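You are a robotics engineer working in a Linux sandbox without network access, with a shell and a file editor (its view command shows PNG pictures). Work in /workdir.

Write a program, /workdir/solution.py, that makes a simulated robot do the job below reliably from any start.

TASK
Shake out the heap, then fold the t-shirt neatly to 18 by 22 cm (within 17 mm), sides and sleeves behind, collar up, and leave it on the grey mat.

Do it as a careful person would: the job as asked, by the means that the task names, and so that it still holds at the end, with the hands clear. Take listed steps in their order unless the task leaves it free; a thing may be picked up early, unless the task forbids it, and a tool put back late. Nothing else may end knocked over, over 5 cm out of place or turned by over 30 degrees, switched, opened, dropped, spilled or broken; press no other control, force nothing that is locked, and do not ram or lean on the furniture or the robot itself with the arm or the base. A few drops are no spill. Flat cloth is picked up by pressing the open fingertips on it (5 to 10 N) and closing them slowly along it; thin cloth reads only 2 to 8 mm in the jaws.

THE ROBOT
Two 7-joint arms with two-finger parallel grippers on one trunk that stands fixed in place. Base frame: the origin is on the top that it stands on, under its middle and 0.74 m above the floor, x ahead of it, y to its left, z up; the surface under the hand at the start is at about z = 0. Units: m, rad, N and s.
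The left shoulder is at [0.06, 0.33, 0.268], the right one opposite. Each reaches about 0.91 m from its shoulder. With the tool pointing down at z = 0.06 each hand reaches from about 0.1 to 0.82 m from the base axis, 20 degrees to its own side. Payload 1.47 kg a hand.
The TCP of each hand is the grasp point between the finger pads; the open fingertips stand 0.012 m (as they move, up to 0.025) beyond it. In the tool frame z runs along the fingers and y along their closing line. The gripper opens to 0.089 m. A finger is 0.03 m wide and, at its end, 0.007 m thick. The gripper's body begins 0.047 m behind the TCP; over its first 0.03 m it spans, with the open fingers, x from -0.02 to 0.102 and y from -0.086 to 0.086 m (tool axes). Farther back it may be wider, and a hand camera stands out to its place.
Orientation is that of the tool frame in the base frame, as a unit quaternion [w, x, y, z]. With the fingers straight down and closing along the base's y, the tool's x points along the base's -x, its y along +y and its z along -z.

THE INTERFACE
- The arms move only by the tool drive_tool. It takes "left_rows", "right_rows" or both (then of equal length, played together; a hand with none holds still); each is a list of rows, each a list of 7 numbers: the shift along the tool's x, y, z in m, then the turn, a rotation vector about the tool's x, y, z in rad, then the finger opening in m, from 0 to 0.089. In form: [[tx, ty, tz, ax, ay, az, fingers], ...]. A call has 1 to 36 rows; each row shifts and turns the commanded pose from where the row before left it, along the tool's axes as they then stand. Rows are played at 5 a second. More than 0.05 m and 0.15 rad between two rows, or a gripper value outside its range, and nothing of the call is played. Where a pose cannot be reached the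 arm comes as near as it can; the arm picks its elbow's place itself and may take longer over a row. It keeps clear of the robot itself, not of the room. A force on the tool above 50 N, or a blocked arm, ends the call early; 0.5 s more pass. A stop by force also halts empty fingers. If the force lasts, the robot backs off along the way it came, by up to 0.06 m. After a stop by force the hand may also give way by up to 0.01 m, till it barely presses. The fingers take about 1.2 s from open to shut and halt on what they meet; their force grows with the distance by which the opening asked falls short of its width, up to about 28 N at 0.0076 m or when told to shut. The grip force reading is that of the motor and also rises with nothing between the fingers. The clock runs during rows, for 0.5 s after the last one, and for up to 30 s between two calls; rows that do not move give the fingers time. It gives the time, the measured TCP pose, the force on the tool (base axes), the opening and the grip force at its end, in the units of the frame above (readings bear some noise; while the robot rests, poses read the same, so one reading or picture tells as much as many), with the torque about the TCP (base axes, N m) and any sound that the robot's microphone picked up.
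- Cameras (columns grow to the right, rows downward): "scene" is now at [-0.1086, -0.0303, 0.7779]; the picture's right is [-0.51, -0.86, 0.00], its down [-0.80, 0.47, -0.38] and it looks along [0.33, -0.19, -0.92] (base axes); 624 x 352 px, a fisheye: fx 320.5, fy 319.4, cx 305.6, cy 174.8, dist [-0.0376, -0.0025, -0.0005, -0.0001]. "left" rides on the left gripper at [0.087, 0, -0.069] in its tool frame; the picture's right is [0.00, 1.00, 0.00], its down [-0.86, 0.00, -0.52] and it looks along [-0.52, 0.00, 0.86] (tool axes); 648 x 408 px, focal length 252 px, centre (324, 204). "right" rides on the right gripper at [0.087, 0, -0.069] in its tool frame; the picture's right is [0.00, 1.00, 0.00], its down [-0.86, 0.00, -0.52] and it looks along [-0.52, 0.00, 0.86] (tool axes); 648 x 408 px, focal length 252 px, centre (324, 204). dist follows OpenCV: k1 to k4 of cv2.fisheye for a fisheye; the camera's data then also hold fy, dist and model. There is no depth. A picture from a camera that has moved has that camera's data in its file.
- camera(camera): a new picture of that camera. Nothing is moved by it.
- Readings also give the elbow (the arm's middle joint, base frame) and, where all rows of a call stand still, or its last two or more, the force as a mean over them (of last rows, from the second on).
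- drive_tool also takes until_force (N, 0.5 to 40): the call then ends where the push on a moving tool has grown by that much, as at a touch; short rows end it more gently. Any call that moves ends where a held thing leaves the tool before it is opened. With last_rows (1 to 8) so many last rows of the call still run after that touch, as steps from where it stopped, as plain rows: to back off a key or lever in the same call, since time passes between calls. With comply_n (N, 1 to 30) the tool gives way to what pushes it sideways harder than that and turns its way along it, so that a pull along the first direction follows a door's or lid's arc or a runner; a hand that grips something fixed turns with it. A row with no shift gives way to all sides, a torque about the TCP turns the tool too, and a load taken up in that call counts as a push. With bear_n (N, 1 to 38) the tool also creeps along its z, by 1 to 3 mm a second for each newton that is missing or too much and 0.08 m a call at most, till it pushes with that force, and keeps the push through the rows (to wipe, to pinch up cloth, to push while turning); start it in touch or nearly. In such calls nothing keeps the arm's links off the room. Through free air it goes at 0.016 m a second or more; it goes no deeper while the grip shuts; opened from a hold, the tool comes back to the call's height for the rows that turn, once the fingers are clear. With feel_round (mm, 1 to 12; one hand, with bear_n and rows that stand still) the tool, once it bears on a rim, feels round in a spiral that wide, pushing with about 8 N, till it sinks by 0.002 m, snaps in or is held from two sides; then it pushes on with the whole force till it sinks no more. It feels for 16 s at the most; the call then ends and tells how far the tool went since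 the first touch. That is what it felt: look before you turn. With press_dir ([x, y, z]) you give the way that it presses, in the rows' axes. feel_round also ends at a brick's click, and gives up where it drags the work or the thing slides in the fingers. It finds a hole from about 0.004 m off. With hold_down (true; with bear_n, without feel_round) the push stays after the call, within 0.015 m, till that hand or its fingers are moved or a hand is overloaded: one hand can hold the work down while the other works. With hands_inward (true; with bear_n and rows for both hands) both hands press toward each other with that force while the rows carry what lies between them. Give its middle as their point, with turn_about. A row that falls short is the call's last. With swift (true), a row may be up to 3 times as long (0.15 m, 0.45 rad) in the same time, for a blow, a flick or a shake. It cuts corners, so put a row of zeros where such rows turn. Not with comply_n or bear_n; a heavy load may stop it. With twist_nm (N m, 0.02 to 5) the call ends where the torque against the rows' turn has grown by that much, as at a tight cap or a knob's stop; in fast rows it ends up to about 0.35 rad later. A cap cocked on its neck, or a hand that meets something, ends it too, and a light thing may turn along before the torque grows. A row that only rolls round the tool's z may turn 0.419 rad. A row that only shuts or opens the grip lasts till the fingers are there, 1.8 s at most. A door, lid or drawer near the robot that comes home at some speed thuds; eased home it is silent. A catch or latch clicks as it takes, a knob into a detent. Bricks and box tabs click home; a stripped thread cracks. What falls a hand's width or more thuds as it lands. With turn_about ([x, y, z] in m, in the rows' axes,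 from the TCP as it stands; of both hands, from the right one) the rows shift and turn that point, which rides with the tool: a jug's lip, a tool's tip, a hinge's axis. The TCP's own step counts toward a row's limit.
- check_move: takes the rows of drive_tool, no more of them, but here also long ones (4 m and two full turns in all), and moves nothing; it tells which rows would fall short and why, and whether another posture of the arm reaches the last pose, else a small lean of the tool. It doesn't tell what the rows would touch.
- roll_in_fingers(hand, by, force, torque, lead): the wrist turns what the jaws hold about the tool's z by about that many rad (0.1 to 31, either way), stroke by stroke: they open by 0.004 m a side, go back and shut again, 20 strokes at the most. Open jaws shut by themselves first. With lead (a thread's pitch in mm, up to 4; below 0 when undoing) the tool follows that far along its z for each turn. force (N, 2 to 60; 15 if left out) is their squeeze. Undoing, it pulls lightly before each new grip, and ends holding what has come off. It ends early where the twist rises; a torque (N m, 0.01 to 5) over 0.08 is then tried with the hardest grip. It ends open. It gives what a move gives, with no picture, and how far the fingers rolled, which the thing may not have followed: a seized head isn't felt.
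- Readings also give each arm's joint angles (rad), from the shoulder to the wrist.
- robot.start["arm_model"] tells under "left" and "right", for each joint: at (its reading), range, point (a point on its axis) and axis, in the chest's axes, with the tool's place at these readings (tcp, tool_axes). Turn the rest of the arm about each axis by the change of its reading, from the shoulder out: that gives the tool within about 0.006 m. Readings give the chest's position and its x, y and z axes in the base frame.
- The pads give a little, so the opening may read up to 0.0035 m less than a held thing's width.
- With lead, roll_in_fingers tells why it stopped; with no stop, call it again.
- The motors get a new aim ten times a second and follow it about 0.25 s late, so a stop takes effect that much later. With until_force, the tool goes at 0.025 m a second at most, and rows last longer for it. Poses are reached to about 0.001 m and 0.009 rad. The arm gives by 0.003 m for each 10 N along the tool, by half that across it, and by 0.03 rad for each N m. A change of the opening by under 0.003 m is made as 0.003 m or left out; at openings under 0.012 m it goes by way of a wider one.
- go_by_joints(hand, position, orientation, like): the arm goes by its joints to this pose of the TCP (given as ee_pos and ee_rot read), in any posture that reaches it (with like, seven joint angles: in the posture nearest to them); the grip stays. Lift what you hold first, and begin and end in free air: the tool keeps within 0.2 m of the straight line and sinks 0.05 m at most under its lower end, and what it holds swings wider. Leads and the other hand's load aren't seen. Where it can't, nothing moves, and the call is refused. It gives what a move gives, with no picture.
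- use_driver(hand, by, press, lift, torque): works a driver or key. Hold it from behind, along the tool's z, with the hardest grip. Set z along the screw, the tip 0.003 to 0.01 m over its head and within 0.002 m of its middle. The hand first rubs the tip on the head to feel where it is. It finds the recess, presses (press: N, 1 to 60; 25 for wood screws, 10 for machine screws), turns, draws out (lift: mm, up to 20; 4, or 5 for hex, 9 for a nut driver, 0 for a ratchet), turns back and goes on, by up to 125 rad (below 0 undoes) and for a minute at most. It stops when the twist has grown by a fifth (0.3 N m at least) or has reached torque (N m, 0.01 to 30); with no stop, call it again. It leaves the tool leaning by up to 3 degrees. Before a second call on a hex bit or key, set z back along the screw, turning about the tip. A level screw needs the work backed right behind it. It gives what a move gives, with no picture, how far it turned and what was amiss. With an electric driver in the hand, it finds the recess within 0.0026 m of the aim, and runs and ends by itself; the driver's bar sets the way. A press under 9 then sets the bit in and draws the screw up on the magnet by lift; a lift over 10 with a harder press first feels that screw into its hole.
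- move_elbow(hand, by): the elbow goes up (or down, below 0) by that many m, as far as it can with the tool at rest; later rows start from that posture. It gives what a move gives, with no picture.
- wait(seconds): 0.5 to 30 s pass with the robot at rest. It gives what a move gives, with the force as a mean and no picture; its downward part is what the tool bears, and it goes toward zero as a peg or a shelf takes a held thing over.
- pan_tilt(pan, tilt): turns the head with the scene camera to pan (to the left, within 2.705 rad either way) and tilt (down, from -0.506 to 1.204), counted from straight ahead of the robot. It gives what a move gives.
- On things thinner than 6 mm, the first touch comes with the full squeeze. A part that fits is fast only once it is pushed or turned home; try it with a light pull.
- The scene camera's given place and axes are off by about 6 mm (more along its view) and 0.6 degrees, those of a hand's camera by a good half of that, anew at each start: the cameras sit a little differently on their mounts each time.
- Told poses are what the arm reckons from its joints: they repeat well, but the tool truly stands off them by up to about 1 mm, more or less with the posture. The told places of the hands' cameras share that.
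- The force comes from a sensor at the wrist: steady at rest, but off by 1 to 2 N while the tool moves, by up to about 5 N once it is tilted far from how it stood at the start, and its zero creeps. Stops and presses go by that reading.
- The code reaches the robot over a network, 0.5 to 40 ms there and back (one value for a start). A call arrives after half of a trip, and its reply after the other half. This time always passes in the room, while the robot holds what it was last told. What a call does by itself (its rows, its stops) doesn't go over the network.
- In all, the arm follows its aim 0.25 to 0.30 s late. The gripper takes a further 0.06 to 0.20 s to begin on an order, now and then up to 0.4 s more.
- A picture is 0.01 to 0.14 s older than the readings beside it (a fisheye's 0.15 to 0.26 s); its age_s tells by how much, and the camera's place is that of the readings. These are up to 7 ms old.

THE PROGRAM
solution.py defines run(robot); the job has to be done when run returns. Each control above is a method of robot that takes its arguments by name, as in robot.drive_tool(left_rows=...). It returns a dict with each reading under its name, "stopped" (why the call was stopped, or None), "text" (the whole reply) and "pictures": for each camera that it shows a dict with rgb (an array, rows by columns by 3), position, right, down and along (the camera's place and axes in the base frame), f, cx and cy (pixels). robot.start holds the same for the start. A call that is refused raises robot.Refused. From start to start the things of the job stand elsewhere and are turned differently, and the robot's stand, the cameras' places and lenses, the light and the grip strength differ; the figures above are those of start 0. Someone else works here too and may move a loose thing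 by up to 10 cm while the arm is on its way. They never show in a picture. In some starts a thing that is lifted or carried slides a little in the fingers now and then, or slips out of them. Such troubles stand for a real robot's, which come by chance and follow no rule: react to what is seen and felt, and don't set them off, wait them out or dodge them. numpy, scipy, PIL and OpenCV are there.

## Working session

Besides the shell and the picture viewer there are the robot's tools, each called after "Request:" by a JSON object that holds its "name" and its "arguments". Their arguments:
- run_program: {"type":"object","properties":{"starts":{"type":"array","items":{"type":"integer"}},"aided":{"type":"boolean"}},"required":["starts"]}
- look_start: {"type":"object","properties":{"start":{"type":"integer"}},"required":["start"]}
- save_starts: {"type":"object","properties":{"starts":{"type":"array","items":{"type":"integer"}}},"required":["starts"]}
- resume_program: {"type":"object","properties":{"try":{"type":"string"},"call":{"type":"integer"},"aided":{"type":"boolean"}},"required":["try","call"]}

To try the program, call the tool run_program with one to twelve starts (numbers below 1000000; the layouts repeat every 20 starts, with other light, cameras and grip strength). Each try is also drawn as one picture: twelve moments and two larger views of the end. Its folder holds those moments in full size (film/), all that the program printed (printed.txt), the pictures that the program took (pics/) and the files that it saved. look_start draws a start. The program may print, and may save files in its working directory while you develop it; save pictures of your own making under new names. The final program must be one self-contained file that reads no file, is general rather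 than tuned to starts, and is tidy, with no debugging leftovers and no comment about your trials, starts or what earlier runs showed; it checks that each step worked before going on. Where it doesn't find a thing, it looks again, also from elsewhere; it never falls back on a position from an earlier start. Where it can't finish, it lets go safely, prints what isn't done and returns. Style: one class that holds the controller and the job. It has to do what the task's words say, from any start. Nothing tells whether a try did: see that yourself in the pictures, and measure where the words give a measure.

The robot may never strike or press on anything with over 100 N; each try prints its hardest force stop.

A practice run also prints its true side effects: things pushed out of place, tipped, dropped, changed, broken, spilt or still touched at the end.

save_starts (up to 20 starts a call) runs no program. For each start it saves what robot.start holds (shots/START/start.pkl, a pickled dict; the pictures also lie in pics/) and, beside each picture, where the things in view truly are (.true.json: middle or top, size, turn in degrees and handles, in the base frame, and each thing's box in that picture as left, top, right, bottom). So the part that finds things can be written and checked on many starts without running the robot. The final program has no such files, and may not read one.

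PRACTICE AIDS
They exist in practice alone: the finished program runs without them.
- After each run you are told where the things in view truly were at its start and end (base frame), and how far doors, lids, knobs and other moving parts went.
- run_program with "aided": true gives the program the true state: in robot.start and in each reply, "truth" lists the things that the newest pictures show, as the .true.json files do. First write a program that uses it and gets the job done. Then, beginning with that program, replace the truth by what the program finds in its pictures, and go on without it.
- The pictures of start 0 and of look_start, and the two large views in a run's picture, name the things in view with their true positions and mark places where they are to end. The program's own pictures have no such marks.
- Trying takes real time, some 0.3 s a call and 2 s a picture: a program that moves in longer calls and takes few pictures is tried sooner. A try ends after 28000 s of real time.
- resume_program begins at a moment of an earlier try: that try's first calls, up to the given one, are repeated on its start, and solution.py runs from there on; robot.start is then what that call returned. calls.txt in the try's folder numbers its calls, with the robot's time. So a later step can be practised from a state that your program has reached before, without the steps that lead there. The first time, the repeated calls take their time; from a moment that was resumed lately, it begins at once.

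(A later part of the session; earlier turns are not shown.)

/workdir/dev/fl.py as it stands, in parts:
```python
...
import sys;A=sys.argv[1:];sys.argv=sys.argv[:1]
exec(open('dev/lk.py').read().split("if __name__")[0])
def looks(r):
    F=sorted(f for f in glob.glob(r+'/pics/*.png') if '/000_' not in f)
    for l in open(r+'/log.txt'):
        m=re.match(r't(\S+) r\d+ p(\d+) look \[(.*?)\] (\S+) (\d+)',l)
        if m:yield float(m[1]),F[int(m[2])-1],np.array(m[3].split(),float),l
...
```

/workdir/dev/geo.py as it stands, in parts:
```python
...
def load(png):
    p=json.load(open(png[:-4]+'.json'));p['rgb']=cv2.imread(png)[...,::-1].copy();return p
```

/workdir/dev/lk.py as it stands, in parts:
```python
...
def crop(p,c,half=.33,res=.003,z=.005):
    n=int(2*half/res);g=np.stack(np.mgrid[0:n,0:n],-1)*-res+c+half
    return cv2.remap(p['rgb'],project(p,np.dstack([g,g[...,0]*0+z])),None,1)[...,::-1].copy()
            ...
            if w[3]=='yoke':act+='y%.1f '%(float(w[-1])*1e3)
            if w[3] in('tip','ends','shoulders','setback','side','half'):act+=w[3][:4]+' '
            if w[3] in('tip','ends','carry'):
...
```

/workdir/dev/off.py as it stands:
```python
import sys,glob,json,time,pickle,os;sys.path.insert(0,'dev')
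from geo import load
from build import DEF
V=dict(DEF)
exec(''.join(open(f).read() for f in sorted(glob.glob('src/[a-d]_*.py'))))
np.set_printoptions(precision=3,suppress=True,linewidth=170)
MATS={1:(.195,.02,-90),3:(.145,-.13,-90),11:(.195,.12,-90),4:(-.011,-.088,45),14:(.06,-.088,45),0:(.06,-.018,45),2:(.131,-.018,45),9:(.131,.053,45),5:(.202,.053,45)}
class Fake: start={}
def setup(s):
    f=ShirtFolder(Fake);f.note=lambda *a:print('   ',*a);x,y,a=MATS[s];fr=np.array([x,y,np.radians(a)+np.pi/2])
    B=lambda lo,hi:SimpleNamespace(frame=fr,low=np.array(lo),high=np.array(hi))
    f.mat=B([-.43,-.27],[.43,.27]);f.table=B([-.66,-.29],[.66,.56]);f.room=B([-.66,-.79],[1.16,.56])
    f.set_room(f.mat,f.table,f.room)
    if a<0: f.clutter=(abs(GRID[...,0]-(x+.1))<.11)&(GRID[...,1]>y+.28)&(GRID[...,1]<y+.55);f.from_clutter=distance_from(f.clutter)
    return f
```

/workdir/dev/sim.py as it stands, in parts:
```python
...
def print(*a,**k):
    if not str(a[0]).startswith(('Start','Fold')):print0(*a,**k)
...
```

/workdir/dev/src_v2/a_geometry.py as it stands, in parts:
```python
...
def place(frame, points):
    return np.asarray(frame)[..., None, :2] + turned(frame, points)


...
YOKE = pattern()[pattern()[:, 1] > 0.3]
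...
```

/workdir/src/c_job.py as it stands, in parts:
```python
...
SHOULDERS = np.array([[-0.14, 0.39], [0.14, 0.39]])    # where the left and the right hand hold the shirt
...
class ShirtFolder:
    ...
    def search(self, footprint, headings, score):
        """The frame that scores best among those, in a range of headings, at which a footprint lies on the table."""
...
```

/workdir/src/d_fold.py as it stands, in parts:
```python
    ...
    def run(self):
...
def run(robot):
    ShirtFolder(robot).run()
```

```bash
cd /workdir && for s in 3 14; do grep " map " runs/027_start$s/log.txt | cut -c1-420; grep -B3 -A1 "blocked" runs/027_start$s/log.txt | cut -c1-330 | head -8; n=$(grep -n "blocked" runs/027_start$s/trace.txt | head -1 | cut -d: -f1); grep -B6 -A5 -m1 "blocked" runs/027_start$s/trace.txt | sed 's/left joints allow.*//' | cut -c1-250; done; grep -n "blocked" runs/027_start14/calls.txt runs/027_start3/calls.txt | head
```

```text
t15.7 r29 p4 map namespace(frame=array([0.18 , 0.   , 0.009]), low=array([-0.316, -0.306]), high=array([0.544, 0.238])) namespace(frame=array([0.18 , 0.   , 0.009]), low=array([-0.556, -0.326]), high=array([0.778, 0.526])) namespace(frame=array([0.18 , 0.   , 0.009]), low=array([-0.556, -0.326]), high=array([1.278, 0.526])) [ 0.277 -0.625]
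t340.8 r3025 p36 snap hang
t346.1 r3115 p36 held [('l', 0.0031, array([0.116, 0.107, 0.034]), [0.0, -0.7, -0.2]), ('r', 0.0023, array([ 0.297, -0.373,  0.032]), [-0.1, 0.6, 0.1])]
t349.8 r3149 p36 travel 0.0144 0.0157
t354.4 r3155 p36 setback stopped in row 10 (left hand): the arm was blocked (forearm on something outside); the commanded pose is now the measured one
t358.4 r3161 p36 travel 0.0162 0.0180
t343.2 drive_tool n9 l [0.332 0.187 0.271] el [0.025 0.341 0.563] q [ 0.41 -0.3   0.07  2.19  0.02  1.57  2.4 ] f [ 0.  -1.5 -1. ] | r [ 0.512 -0.29   0.272] el [ 0.089 -0.333  0.564] q [ 0.32 -0.08 -0.23  2.   -0.02  1.22 -1.83] f [-0.6  0.8  0. ] :
t346.1 drive_tool n11 l [0.116 0.107 0.034] el [0.002 0.377 0.556] q [ 1.   -0.4   0.47  3.08  0.42  0.46  2.48] f [ 0.  -0.7 -0.2] | r [ 0.297 -0.373  0.032] el [ 0.013 -0.353  0.561] q [ 0.09 -0.33 -0.37  3.04 -0.29  0.43 -1.92] f [-0.1  0.6  0.1] 
t347.1 drive_tool n2 l [0.117 0.107 0.032] el [0.004 0.373 0.557] q [ 0.99 -0.39  0.47  3.08  0.41  0.45  2.48] f [-0.4  0.  -0.4] | r [ 0.297 -0.372  0.032] el [ 0.013 -0.353  0.561] q [ 0.09 -0.33 -0.36  3.05 -0.29  0.43 -1.92] f [0.  0.2 0. ] :: 
t348.6 drive_tool n5 l [0.116 0.108 0.119] el [-0.01   0.378  0.553] q [ 0.88 -0.44  0.45  2.73  0.18  1.15  2.59] f [-0.4  0.2 -0.9] | r [ 0.297 -0.37   0.12 ] el [ 0.009 -0.359  0.56 ] q [ 0.19 -0.35 -0.36  2.68 -0.12  1.15 -1.99] f [-0.9 -0.3  0.2
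t349.8 go_by_joints n0 l [0.116 0.107 0.12 ] el [0.035 0.389 0.559] q [ 1.24 -0.39  0.09  2.73  0.03  1.13  2.72] f [-0.8 -0.5 -1. ] :: 
t351.9 drive_tool n8 l [0.294 0.137 0.199] el [0.055 0.37  0.563] q [ 1.03 -0.29 -0.31  2.38 -0.08  1.35  1.84] f [-0.2 -0.5 -0.8] | r [ 0.346 -0.261  0.28 ] el [ 0.019 -0.344  0.562] q [ 0.27 -0.32 -0.05  2.19  0.02  1.63 -1.18] f [-0.8  0.3  0.2] :
t354.4 drive_tool n10 l [0.449 0.313 0.285] el [0.038 0.428 0.548] q [ 0.97 -0.45 -0.78  2.17 -0.31  1.31  0.48] f [ 0.   0.  -0.8] | r [ 0.34  -0.108  0.455] el [ 0.03  -0.325  0.564] q [ 0.32 -0.26  0.26  1.63  0.08  1.84 -0.23] f [-1.7  0.9  1.9] 
t355.9 drive_tool n2 l [0.449 0.312 0.285] el [0.038 0.427 0.549] q [ 0.97 -0.44 -0.78  2.17 -0.32  1.31  0.49] f [-0.3 -0.1 -0.9] | r [ 0.341 -0.11   0.453] el [ 0.031 -0.325  0.564] q [ 0.32 -0.26  0.26  1.63  0.08  1.84 -0.23] f [-0.2  0.3  0.3] :
t357.4 go_by_joints n0 l [0.449 0.313 0.285] el [0.024 0.35  0.563] q [ 0.26 -0.31 -0.2   2.18 -0.06  1.26  0.26] f [-0.5 -0.1 -0.3] :: stops so far: 1
t358.4 drive_tool n2 l [0.449 0.313 0.315] el [0.023 0.35  0.563] q [ 0.26 -0.31 -0.19  2.1  -0.06  1.34  0.26] f [-0.2 -0.3 -0.5] | r [ 0.339 -0.109  0.484] el [ 0.029 -0.326  0.564] q [ 0.32 -0.27  0.26  1.55  0.08  1.87 -0.24] f [-0.1  0.1  0.1] :
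t360.7 drive_tool n9 l [0.47 0.35 0.3 ] el [0.046 0.348 0.565] q [ 0.25 -0.23 -0.27  2.07 -0.07  1.31  0.01] f [-0.1 -0.6 -0.4] | r [ 0.47  -0.351  0.302] el [ 0.044 -0.332  0.565] q [ 0.   -0.23 -0.04  2.07 -0.01  1.3  -0.04] f [0.  0.3 0.2] :: 
t361.8 go_by_joints n0 l [0.47 0.35 0.3 ] el [0.044 0.331 0.565] q [-0.02 -0.23 -0.03  2.08 -0.01  1.29 -0.04] f [-0.4 -0.1 -0.5] :: stops so far: 1
t17.4 r31 p4 map namespace(frame=array([0.18 , 0.   , 0.785]), low=array([-0.31 , -0.564]), high=array([0.238, 0.294])) namespace(frame=array([0.18 , 0.   , 0.785]), low=array([-0.592, -0.8  ]), high=array([0.256, 0.538])) namespace(frame=array([0.18 , 0.   , 0.785]), low=array([-0.592, -0.8  ]), high=array([0.756, 1.038])) [0.312 0.357]
t299.9 r2279 p30 stretch 0.3043 1.6523
t302.8 r2310 p31 snap hang
t313.1 r2472 p31 held [('l', 0.0035, array([0.315, 0.365, 0.031]), [0.2, -0.7, 0.4]), ('r', 0.0026, array([0.545, 0.185, 0.032]), [0.1, 0.3, 0.0])]
t316.9 r2516 p31 setback stopped in row 3 (left hand): the arm was blocked (forearm on something outside); the commanded pose is now the measured one
t319.8 r2520 p31 travel 0.0270 0.0180
--
t359.8 r2772 p34 stretch 0.3040 1.2592
t362.7 r2808 p35 snap hang
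t302.8 wait n0  :: 
t305.2 drive_tool n5 l [0.105 0.091 0.458] el [-0.106  0.359  0.513] q [ 0.33 -0.75  0.52  1.84  0.31  2.05  0.14] f [ 0.4 -0.3 -0.7] | r [ 0.336 -0.087  0.46 ] el [ 0.041 -0.353  0.564] q [ 0.78 -0.28 -0.05  1.65 -0.01  1.77  1.44] f [-0.1  0.5 -0.6
t306.8 go_by_joints n0 l [0.104 0.091 0.458] el [0.005 0.432 0.542] q [ 1.14 -0.57  0.14  1.86  0.07  1.96  0.58] f [ 0.  -0.2 -0.5] :: 
t309.9 drive_tool n9 l [0.182 0.19  0.257] el [-0.     0.441  0.538] q [ 1.02 -0.61 -0.14  2.48 -0.04  1.73  0.23] f [ 1.2 -0.6 -0.5] | r [0.413 0.012 0.255] el [ 0.11  -0.282  0.558] q [0.76 0.06 0.01 1.89 0.   1.19 1.47] f [-0.5  0.4 -0.7] :: 
t313.1 drive_tool n9 l [0.315 0.365 0.031] el [0.025 0.407 0.553] q [ 0.62 -0.36 -0.95  2.96 -0.66  0.48 -0.4 ] f [ 0.2 -0.7  0.4] | r [0.545 0.185 0.032] el [ 0.257 -0.12   0.344] q [ 0.82  1.14 -0.01  0.84  0.01  1.17  1.51] f [0.1 0.3 0. ] :: 
t314.8 drive_tool n2 l [0.315 0.363 0.032] el [0.025 0.408 0.553] q [ 0.62 -0.36 -0.94  2.96 -0.65  0.48 -0.39] f [0.1 0.  0.2] | r [0.547 0.187 0.031] el [ 0.257 -0.12   0.343] q [ 0.82  1.14 -0.01  0.84  0.02  1.16  1.51] f [0.1 0.  0.2] :: 
t316.9 drive_tool n3 l [0.315 0.365 0.099] el [-0.06   0.423  0.524] q [ 0.44 -0.66 -0.67  2.93 -0.56  0.84 -0.43] f [ 0.2 -0.1 -0.2] | r [0.546 0.186 0.104] el [ 0.24  -0.135  0.403] q [ 0.83  0.92 -0.02  1.04  0.01  1.09  1.52] f [ 0.1  0.1 -0.4] :
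t317.9 drive_tool n2 l [0.315 0.365 0.099] el [-0.058  0.424  0.525] q [ 0.45 -0.66 -0.68  2.92 -0.55  0.84 -0.44] f [0.1 0.1 0.2] | r [0.546 0.186 0.104] el [ 0.24  -0.135  0.403] q [ 0.83  0.92 -0.02  1.04  0.01  1.08  1.52] f [ 0.1  0.1 -0.4] :: 
t319.8 drive_tool n2 l [0.315 0.366 0.12 ] el [-0.074  0.411  0.521] q [ 0.37 -0.7  -0.56  2.9  -0.45  0.91 -0.5 ] f [ 0.5 -0.1 -0.2] | r [0.546 0.187 0.126] el [ 0.238 -0.139  0.411] q [ 0.82  0.89 -0.01  1.03  0.01  1.11  1.51] f [ 0.1 -0.1 -0.2] :
t323.9 drive_tool n14 l [0.47  0.35  0.299] el [0.043 0.361 0.564] q [ 0.42 -0.26 -0.42  2.08 -0.11  1.3   0.04] f [0.1 0.  0. ] | r [ 0.471 -0.35   0.299] el [ 0.044 -0.344  0.565] q [ 0.18 -0.24 -0.21  2.08 -0.04  1.29 -0.  ] f [ 0.2  0.1 -0.4] :: 
t325.2 go_by_joints n0 l [0.47 0.35 0.3 ] el [0.043 0.332 0.565] q [-0.01 -0.23 -0.04  2.08 -0.01  1.3  -0.04] f [ 0.2 -0.1 -0.2] :: hardest press of base, trunk or arm so far: 90 N stops so far: 2
t327.0 go_by_joints n0 r [ 0.47 -0.35  0.3 ] el [ 0.044 -0.334  0.565] q [ 0.03 -0.23 -0.07  2.08 -0.01  1.3  -0.04] f [ 0.1 -0.2 -0.1] :: hardest press of base, trunk or arm so far: 90 N stops so far: 2
```

```bash
cd /workdir && python3 dev/lk.py .0036 runs/027_start{0,1,3,4,7,12}
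```

```text
(no output)
```

View /workdir/pics/s.png

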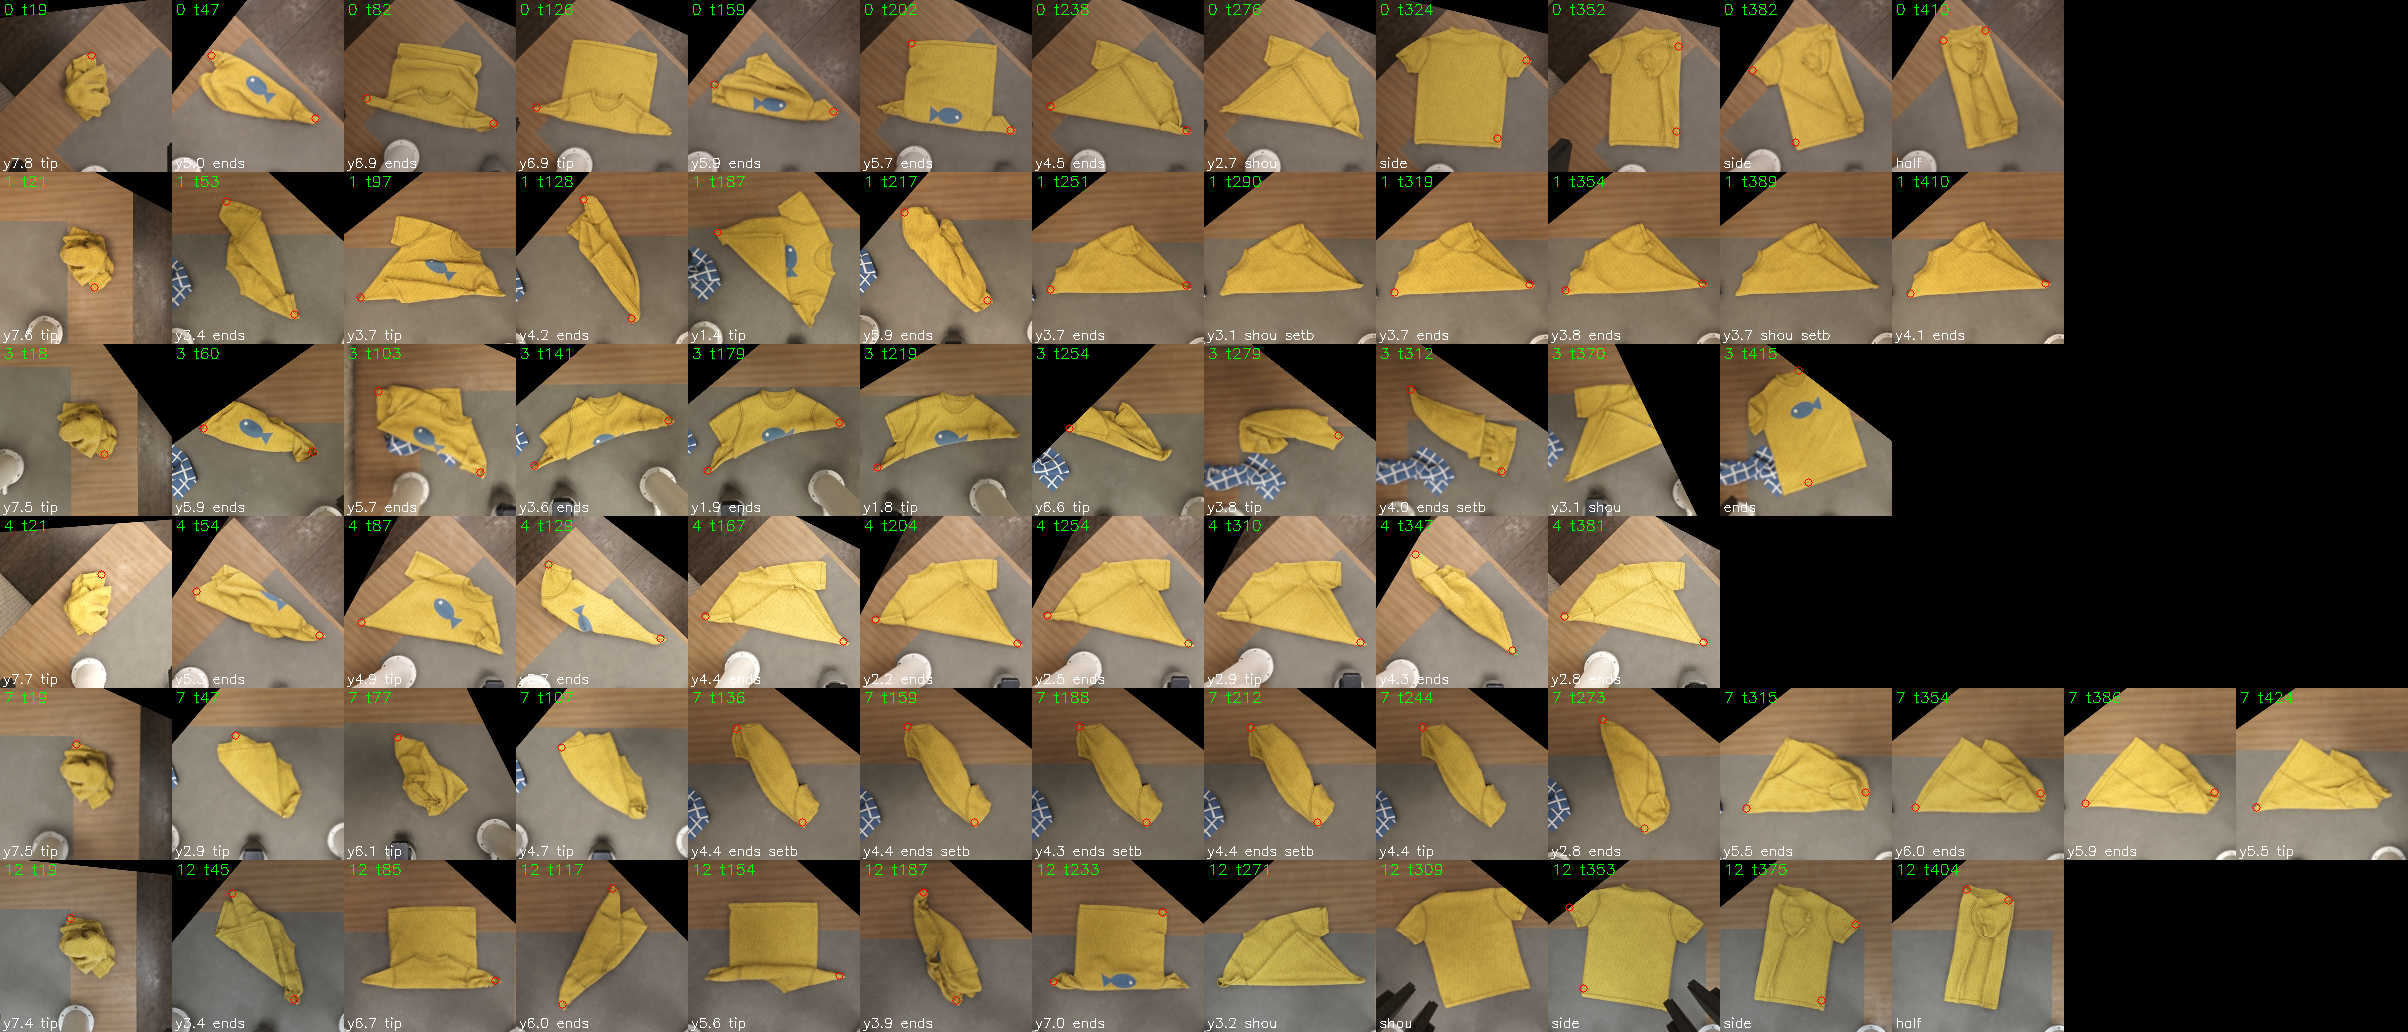

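```bash
cd /workdir && cat dev/fl.py; cat > dev/yk.py <<'E'
# yk.py cols res run... : every look after an 'ends' lay, with the fitted yoke
import sys;B=sys.argv[1:];sys.argv=sys.argv[:1]
exec(open('dev/lk.py').read().split("if __name__")[0])
ims=[];res=float(B[1]);H=.3
for r in sum([sorted(glob.glob('runs/'+b.replace('_','_start'))) for b in B[2:]],[]):
    L=open(r+'/log.txt').read().split('\n');F=sorted(f for f in glob.glob(r+'/pics/*.png') if '/000_' not in f);last='';prev=None
    for i,l in enumerate(L):
        w=l.split()
        if len(w)>3 and w[3] in('tip','ends','shoulders','setback','side'):last=w[3]
        m=re.match(r't(\S+) r\d+ p(\d+) look \[(.*?)\] (\S+) (\d+)',l)
        if not m or last!='ends':continue
        y=[x for x in L[i+1:i+4] if ' yoke ' in x]
        if not y:continue
        c=np.array(m[3].split(),float);im=crop(load(F[int(m[2])-1]),c,H,res)
        fr=np.array(re.search(r'\[(.*?)\]',y[0])[1].split(),float);px=lambda q:np.int32((c+H-q)/res)[...,::-1]
        for q in px(place(fr,YOKE[::2,:2])):cv2.circle(im,tuple(q.tolist()),1,(255,0,0),-1)
        for q in px(place(fr,SHOULDERS)):cv2.circle(im,tuple(q.tolist()),4,(0,0,255),1)
        nx=[x.split()[3][:4] for x in L[i+1:i+22] if len(x.split())>3 and x.split()[3] in('tip','ends','shoulders')][:1]
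        cv2.putText(im,'%s t%d y%.1f a%.0f %s'%(r[5:].replace('start',''),float(m[1]),1e3*float(y[0].split()[-1]),1e3*float(m[4]),nx),(3,14),0,.45,(0,255,0),1)
        ims.append(im[:int(len(im)*.9)])
cols=int(B[0])
while len(ims)%cols:ims.append(ims[0]*0)
cv2.imwrite('pics/s.png',np.vstack([np.hstack(ims[j:j+cols]) for j in range(0,len(ims),cols)]));print(len(ims))
E
python3 dev/yk.py 7 .002 027_0 027_1 027_2 027_4 027_5 027_7 027_9 027_11 027_12 027_14 027_19
```

```text
# fl.py cols res half run:t,t,...   rectified looks
import sys;A=sys.argv[1:];sys.argv=sys.argv[:1]
exec(open('dev/lk.py').read().split("if __name__")[0])
def looks(r):
    F=sorted(f for f in glob.glob(r+'/pics/*.png') if '/000_' not in f)
    for l in open(r+'/log.txt'):
        m=re.match(r't(\S+) r\d+ p(\d+) look \[(.*?)\] (\S+) (\d+)',l)
        if m:yield float(m[1]),F[int(m[2])-1],np.array(m[3].split(),float),l
if __name__=='__main__':
    cols,res,half=int(A[0]),float(A[1]),float(A[2]);ims=[]
    for a in A[3:]:
        r,ts=a.split(':');ts=[int(t) for t in ts.split(',')]
        for t,f,c,l in looks('runs/'+r.replace('_','_start')):
            if int(t) in ts:
                im=crop(load(f),c,half,res);cv2.putText(im,'%s t%d'%(r,t),(3,14),0,.5,(0,255,0),1);ims.append(im)
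    while len(ims)%cols:ims.append(ims[0]*0)
    cv2.imwrite('pics/s.png',np.vstack([np.hstack(ims[j:j+cols]) for j in range(0,len(ims),cols)]))
42
```

View /workdir/pics/s.png

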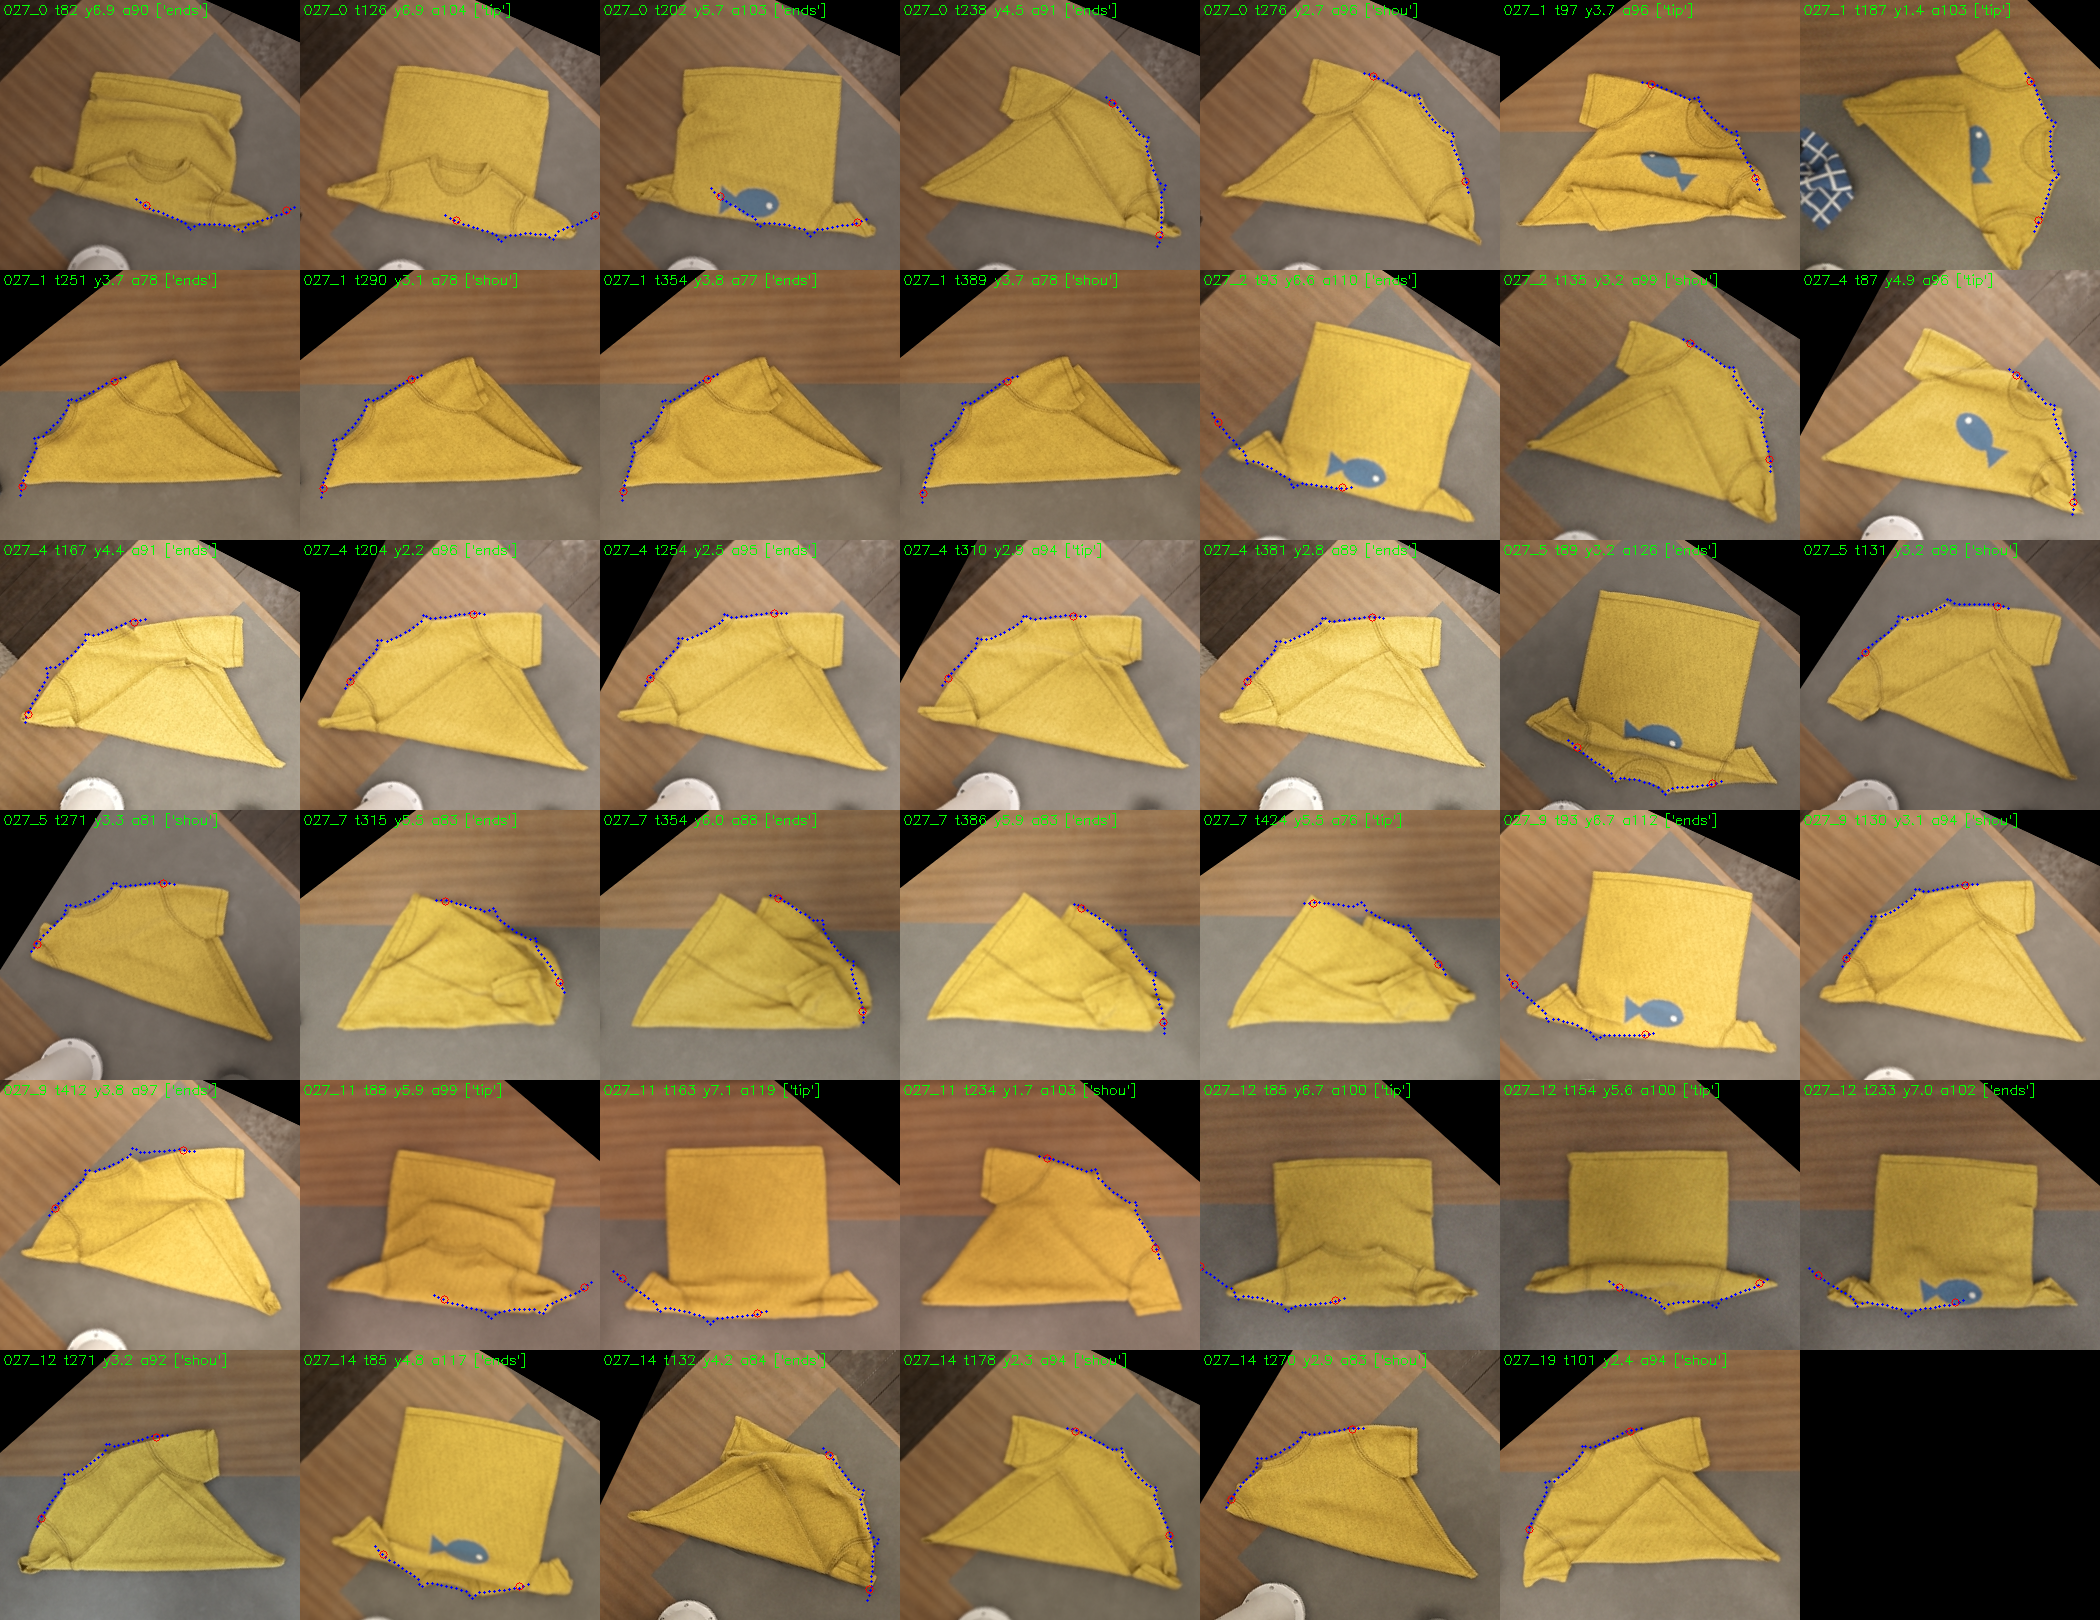

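```bash
cd /workdir && python3 dev/sl.py 4 .0011 '027_*' && cp pics/s.png pics/s1.png && grep -h " look " runs/027_start{11,19,2,9}/log.txt | awk '$6>0' | grep -o "^t[0-9.]* .*" | grep -E "look \[.*\] 0.0[34]" | cut -c1-400; python3 dev/fl.py 6 .0016 .26 027_11:273,299,325,350,380 027_19:143,168,192,219,248 027_2:187,208,230,250,276 027_9:178,200,222,243,268,300 027_0:352,382,410 027_12:375,404 027_5:374,400,425; grep -h " look " runs/027_start{11,19,2,9,5}/log.txt | cut -c1-7 | tr '\n' ' '
```

```text
t380.2 r3112 p55 look [ 0.301 -0.013] 0.0350 851 True TRUTH {'centre': [0.31, -0.021, 0.013], 'corners': [[0.382, -0.124, 0.018], [0.419, 0.044, 0.022], [0.243, 0.093, 0.013], [0.189, -0.077, 0.018]], 'top_z': 0.041, 'own_corners': [[0.22, -0.024, 0.013], [0.222, 0.03, 0.018], [0.286, -0.057, 0.014], [0.308, 0.029, 0.009]], 'lies_open': 0.25, 'neck': [0.212, -0.007, 0.012]}
t248.2 r1719 p41 look [ 0.293 -0.011] 0.0383 922 True TRUTH {'centre': [0.293, -0.015, 0.013], 'corners': [[0.226, -0.127, 0.007], [0.406, -0.083, 0.024], [0.369, 0.095, 0.011], [0.168, 0.033, 0.005]], 'top_z': 0.045, 'own_corners': [[0.214, -0.073, 0.008], [0.222, 0.007, 0.011], [0.277, -0.063, 0.021], [0.262, 0.027, 0.011]], 'lies_open': 0.27, 'neck': [0.187, -0.037, 0.003]}
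t276.5 r2081 p47 look [ 0.293 -0.01 ] 0.0372 847 True TRUTH {'centre': [0.292, -0.011, 0.013], 'corners': [[0.33, 0.113, 0.02], [0.157, 0.01, 0.016], [0.256, -0.129, 0.023], [0.422, -0.037, 0.009]], 'top_z': 0.038, 'own_corners': [[0.24, -0.078, 0.01], [0.204, -0.028, 0.008], [0.291, -0.052, 0.015], [0.235, 0.016, 0.014]], 'lies_open': 0.26, 'neck': [0.206, -0.072, 0.002]}
t300.2 r2210 p54 look [0.248 0.083] 0.0407 770 True TRUTH {'centre': [0.251, 0.077, 0.012], 'corners': [[0.286, 0.209, 0.02], [0.108, 0.097, 0.006], [0.234, -0.047, 0.012], [0.386, 0.048, 0.008]], 'top_z': 0.035, 'own_corners': [[0.213, 0.004, 0.008], [0.168, 0.068, 0.008], [0.252, 0.047, 0.005], [0.199, 0.095, 0.013]], 'lies_open': 0.3, 'neck': [0.149, 0.015, 0.002]}
t335.0 r2677 p57 look [0.452 0.107] 0.0349 170 True TRUTH {'centre': [0.454, 0.117, 0.02], 'corners': [[0.563, 0.213, 0.027], [0.506, 0.223, 0.011], [0.332, 0.038, 0.012], [0.449, -0.004, 0.009]], 'top_z': 0.059, 'own_corners': [[0.338, 0.037, 0.002], [0.365, 0.119, 0.034], [0.465, 0.086, 0.011], [0.428, 0.062, 0.001]], 'lies_open': 0.25, 'neck': [0.381, 0.096, 0.038]}
t367.2 r3046 p60 look [0.352 0.083] 0.0494 45 True TRUTH {'centre': [0.352, 0.087, 0.015], 'corners': [[0.443, 0.261, 0.005], [0.138, -0.087, 0.013], [0.151, -0.091, 0.017], [0.562, 0.17, 0.004]], 'top_z': 0.046, 'own_corners': [[0.146, -0.083, 0.017], [0.297, -0.001, 0.002], [0.557, 0.18, 0.003], [0.348, 0.19, 0.012]], 'lies_open': 0.36, 'neck': [0.473, 0.147, 0.005]}
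t19.3 r t46.0 r t88.2 r t118.6  t163.0  t193.0  t234.7  t273.3  t291.7  t319.5  t346.7  t380.2  t19.5 r t49.1 r t101.2  t143.8  t172.9  t196.9  t225.7  t248.2  t23.7 r t52.1 r t93.3 r t135.2  t187.1  t205.7  t226.1  t250.5  t276.5  t24.9 r t52.4 r t93.8 r t130.1  t178.2  t195.8  t217.5  t247.2  t266.1  t300.2  t335.0  t367.2  t412.1  t22.3 r t49.4 r t89.2 r t131.1  t178.8  t229.3  t271.0  t319.2  t374.1  t393.0  t415.6  
```

View /workdir/pics/s1.png

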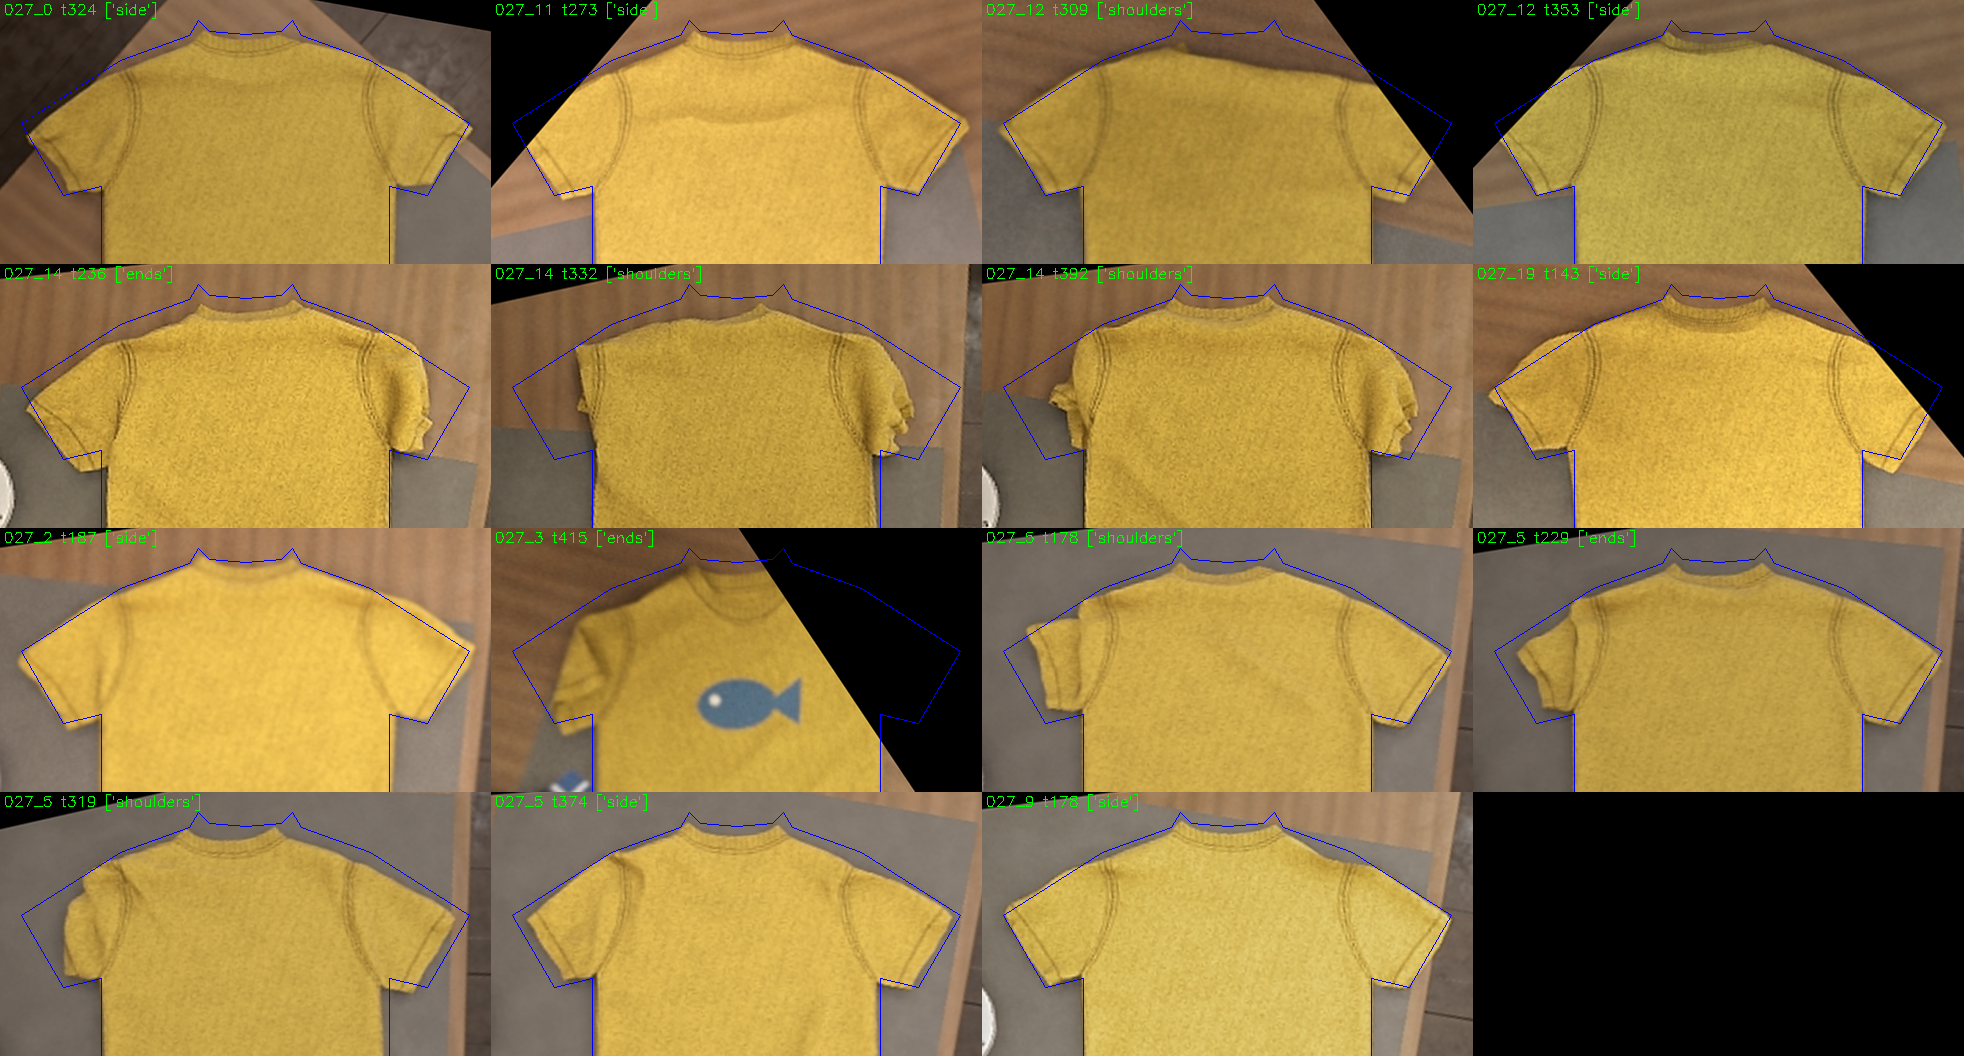

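```bash
cd /workdir && python3 dev/fl.py 6 .0014 .25 027_11:291,319,346,380 027_19:172,196,225,248 027_2:205,226,250,276 027_9:195,217,247,266,300 027_0:352,382,410 027_12:375,404 027_5:393,415
```

```text
(no output)
```

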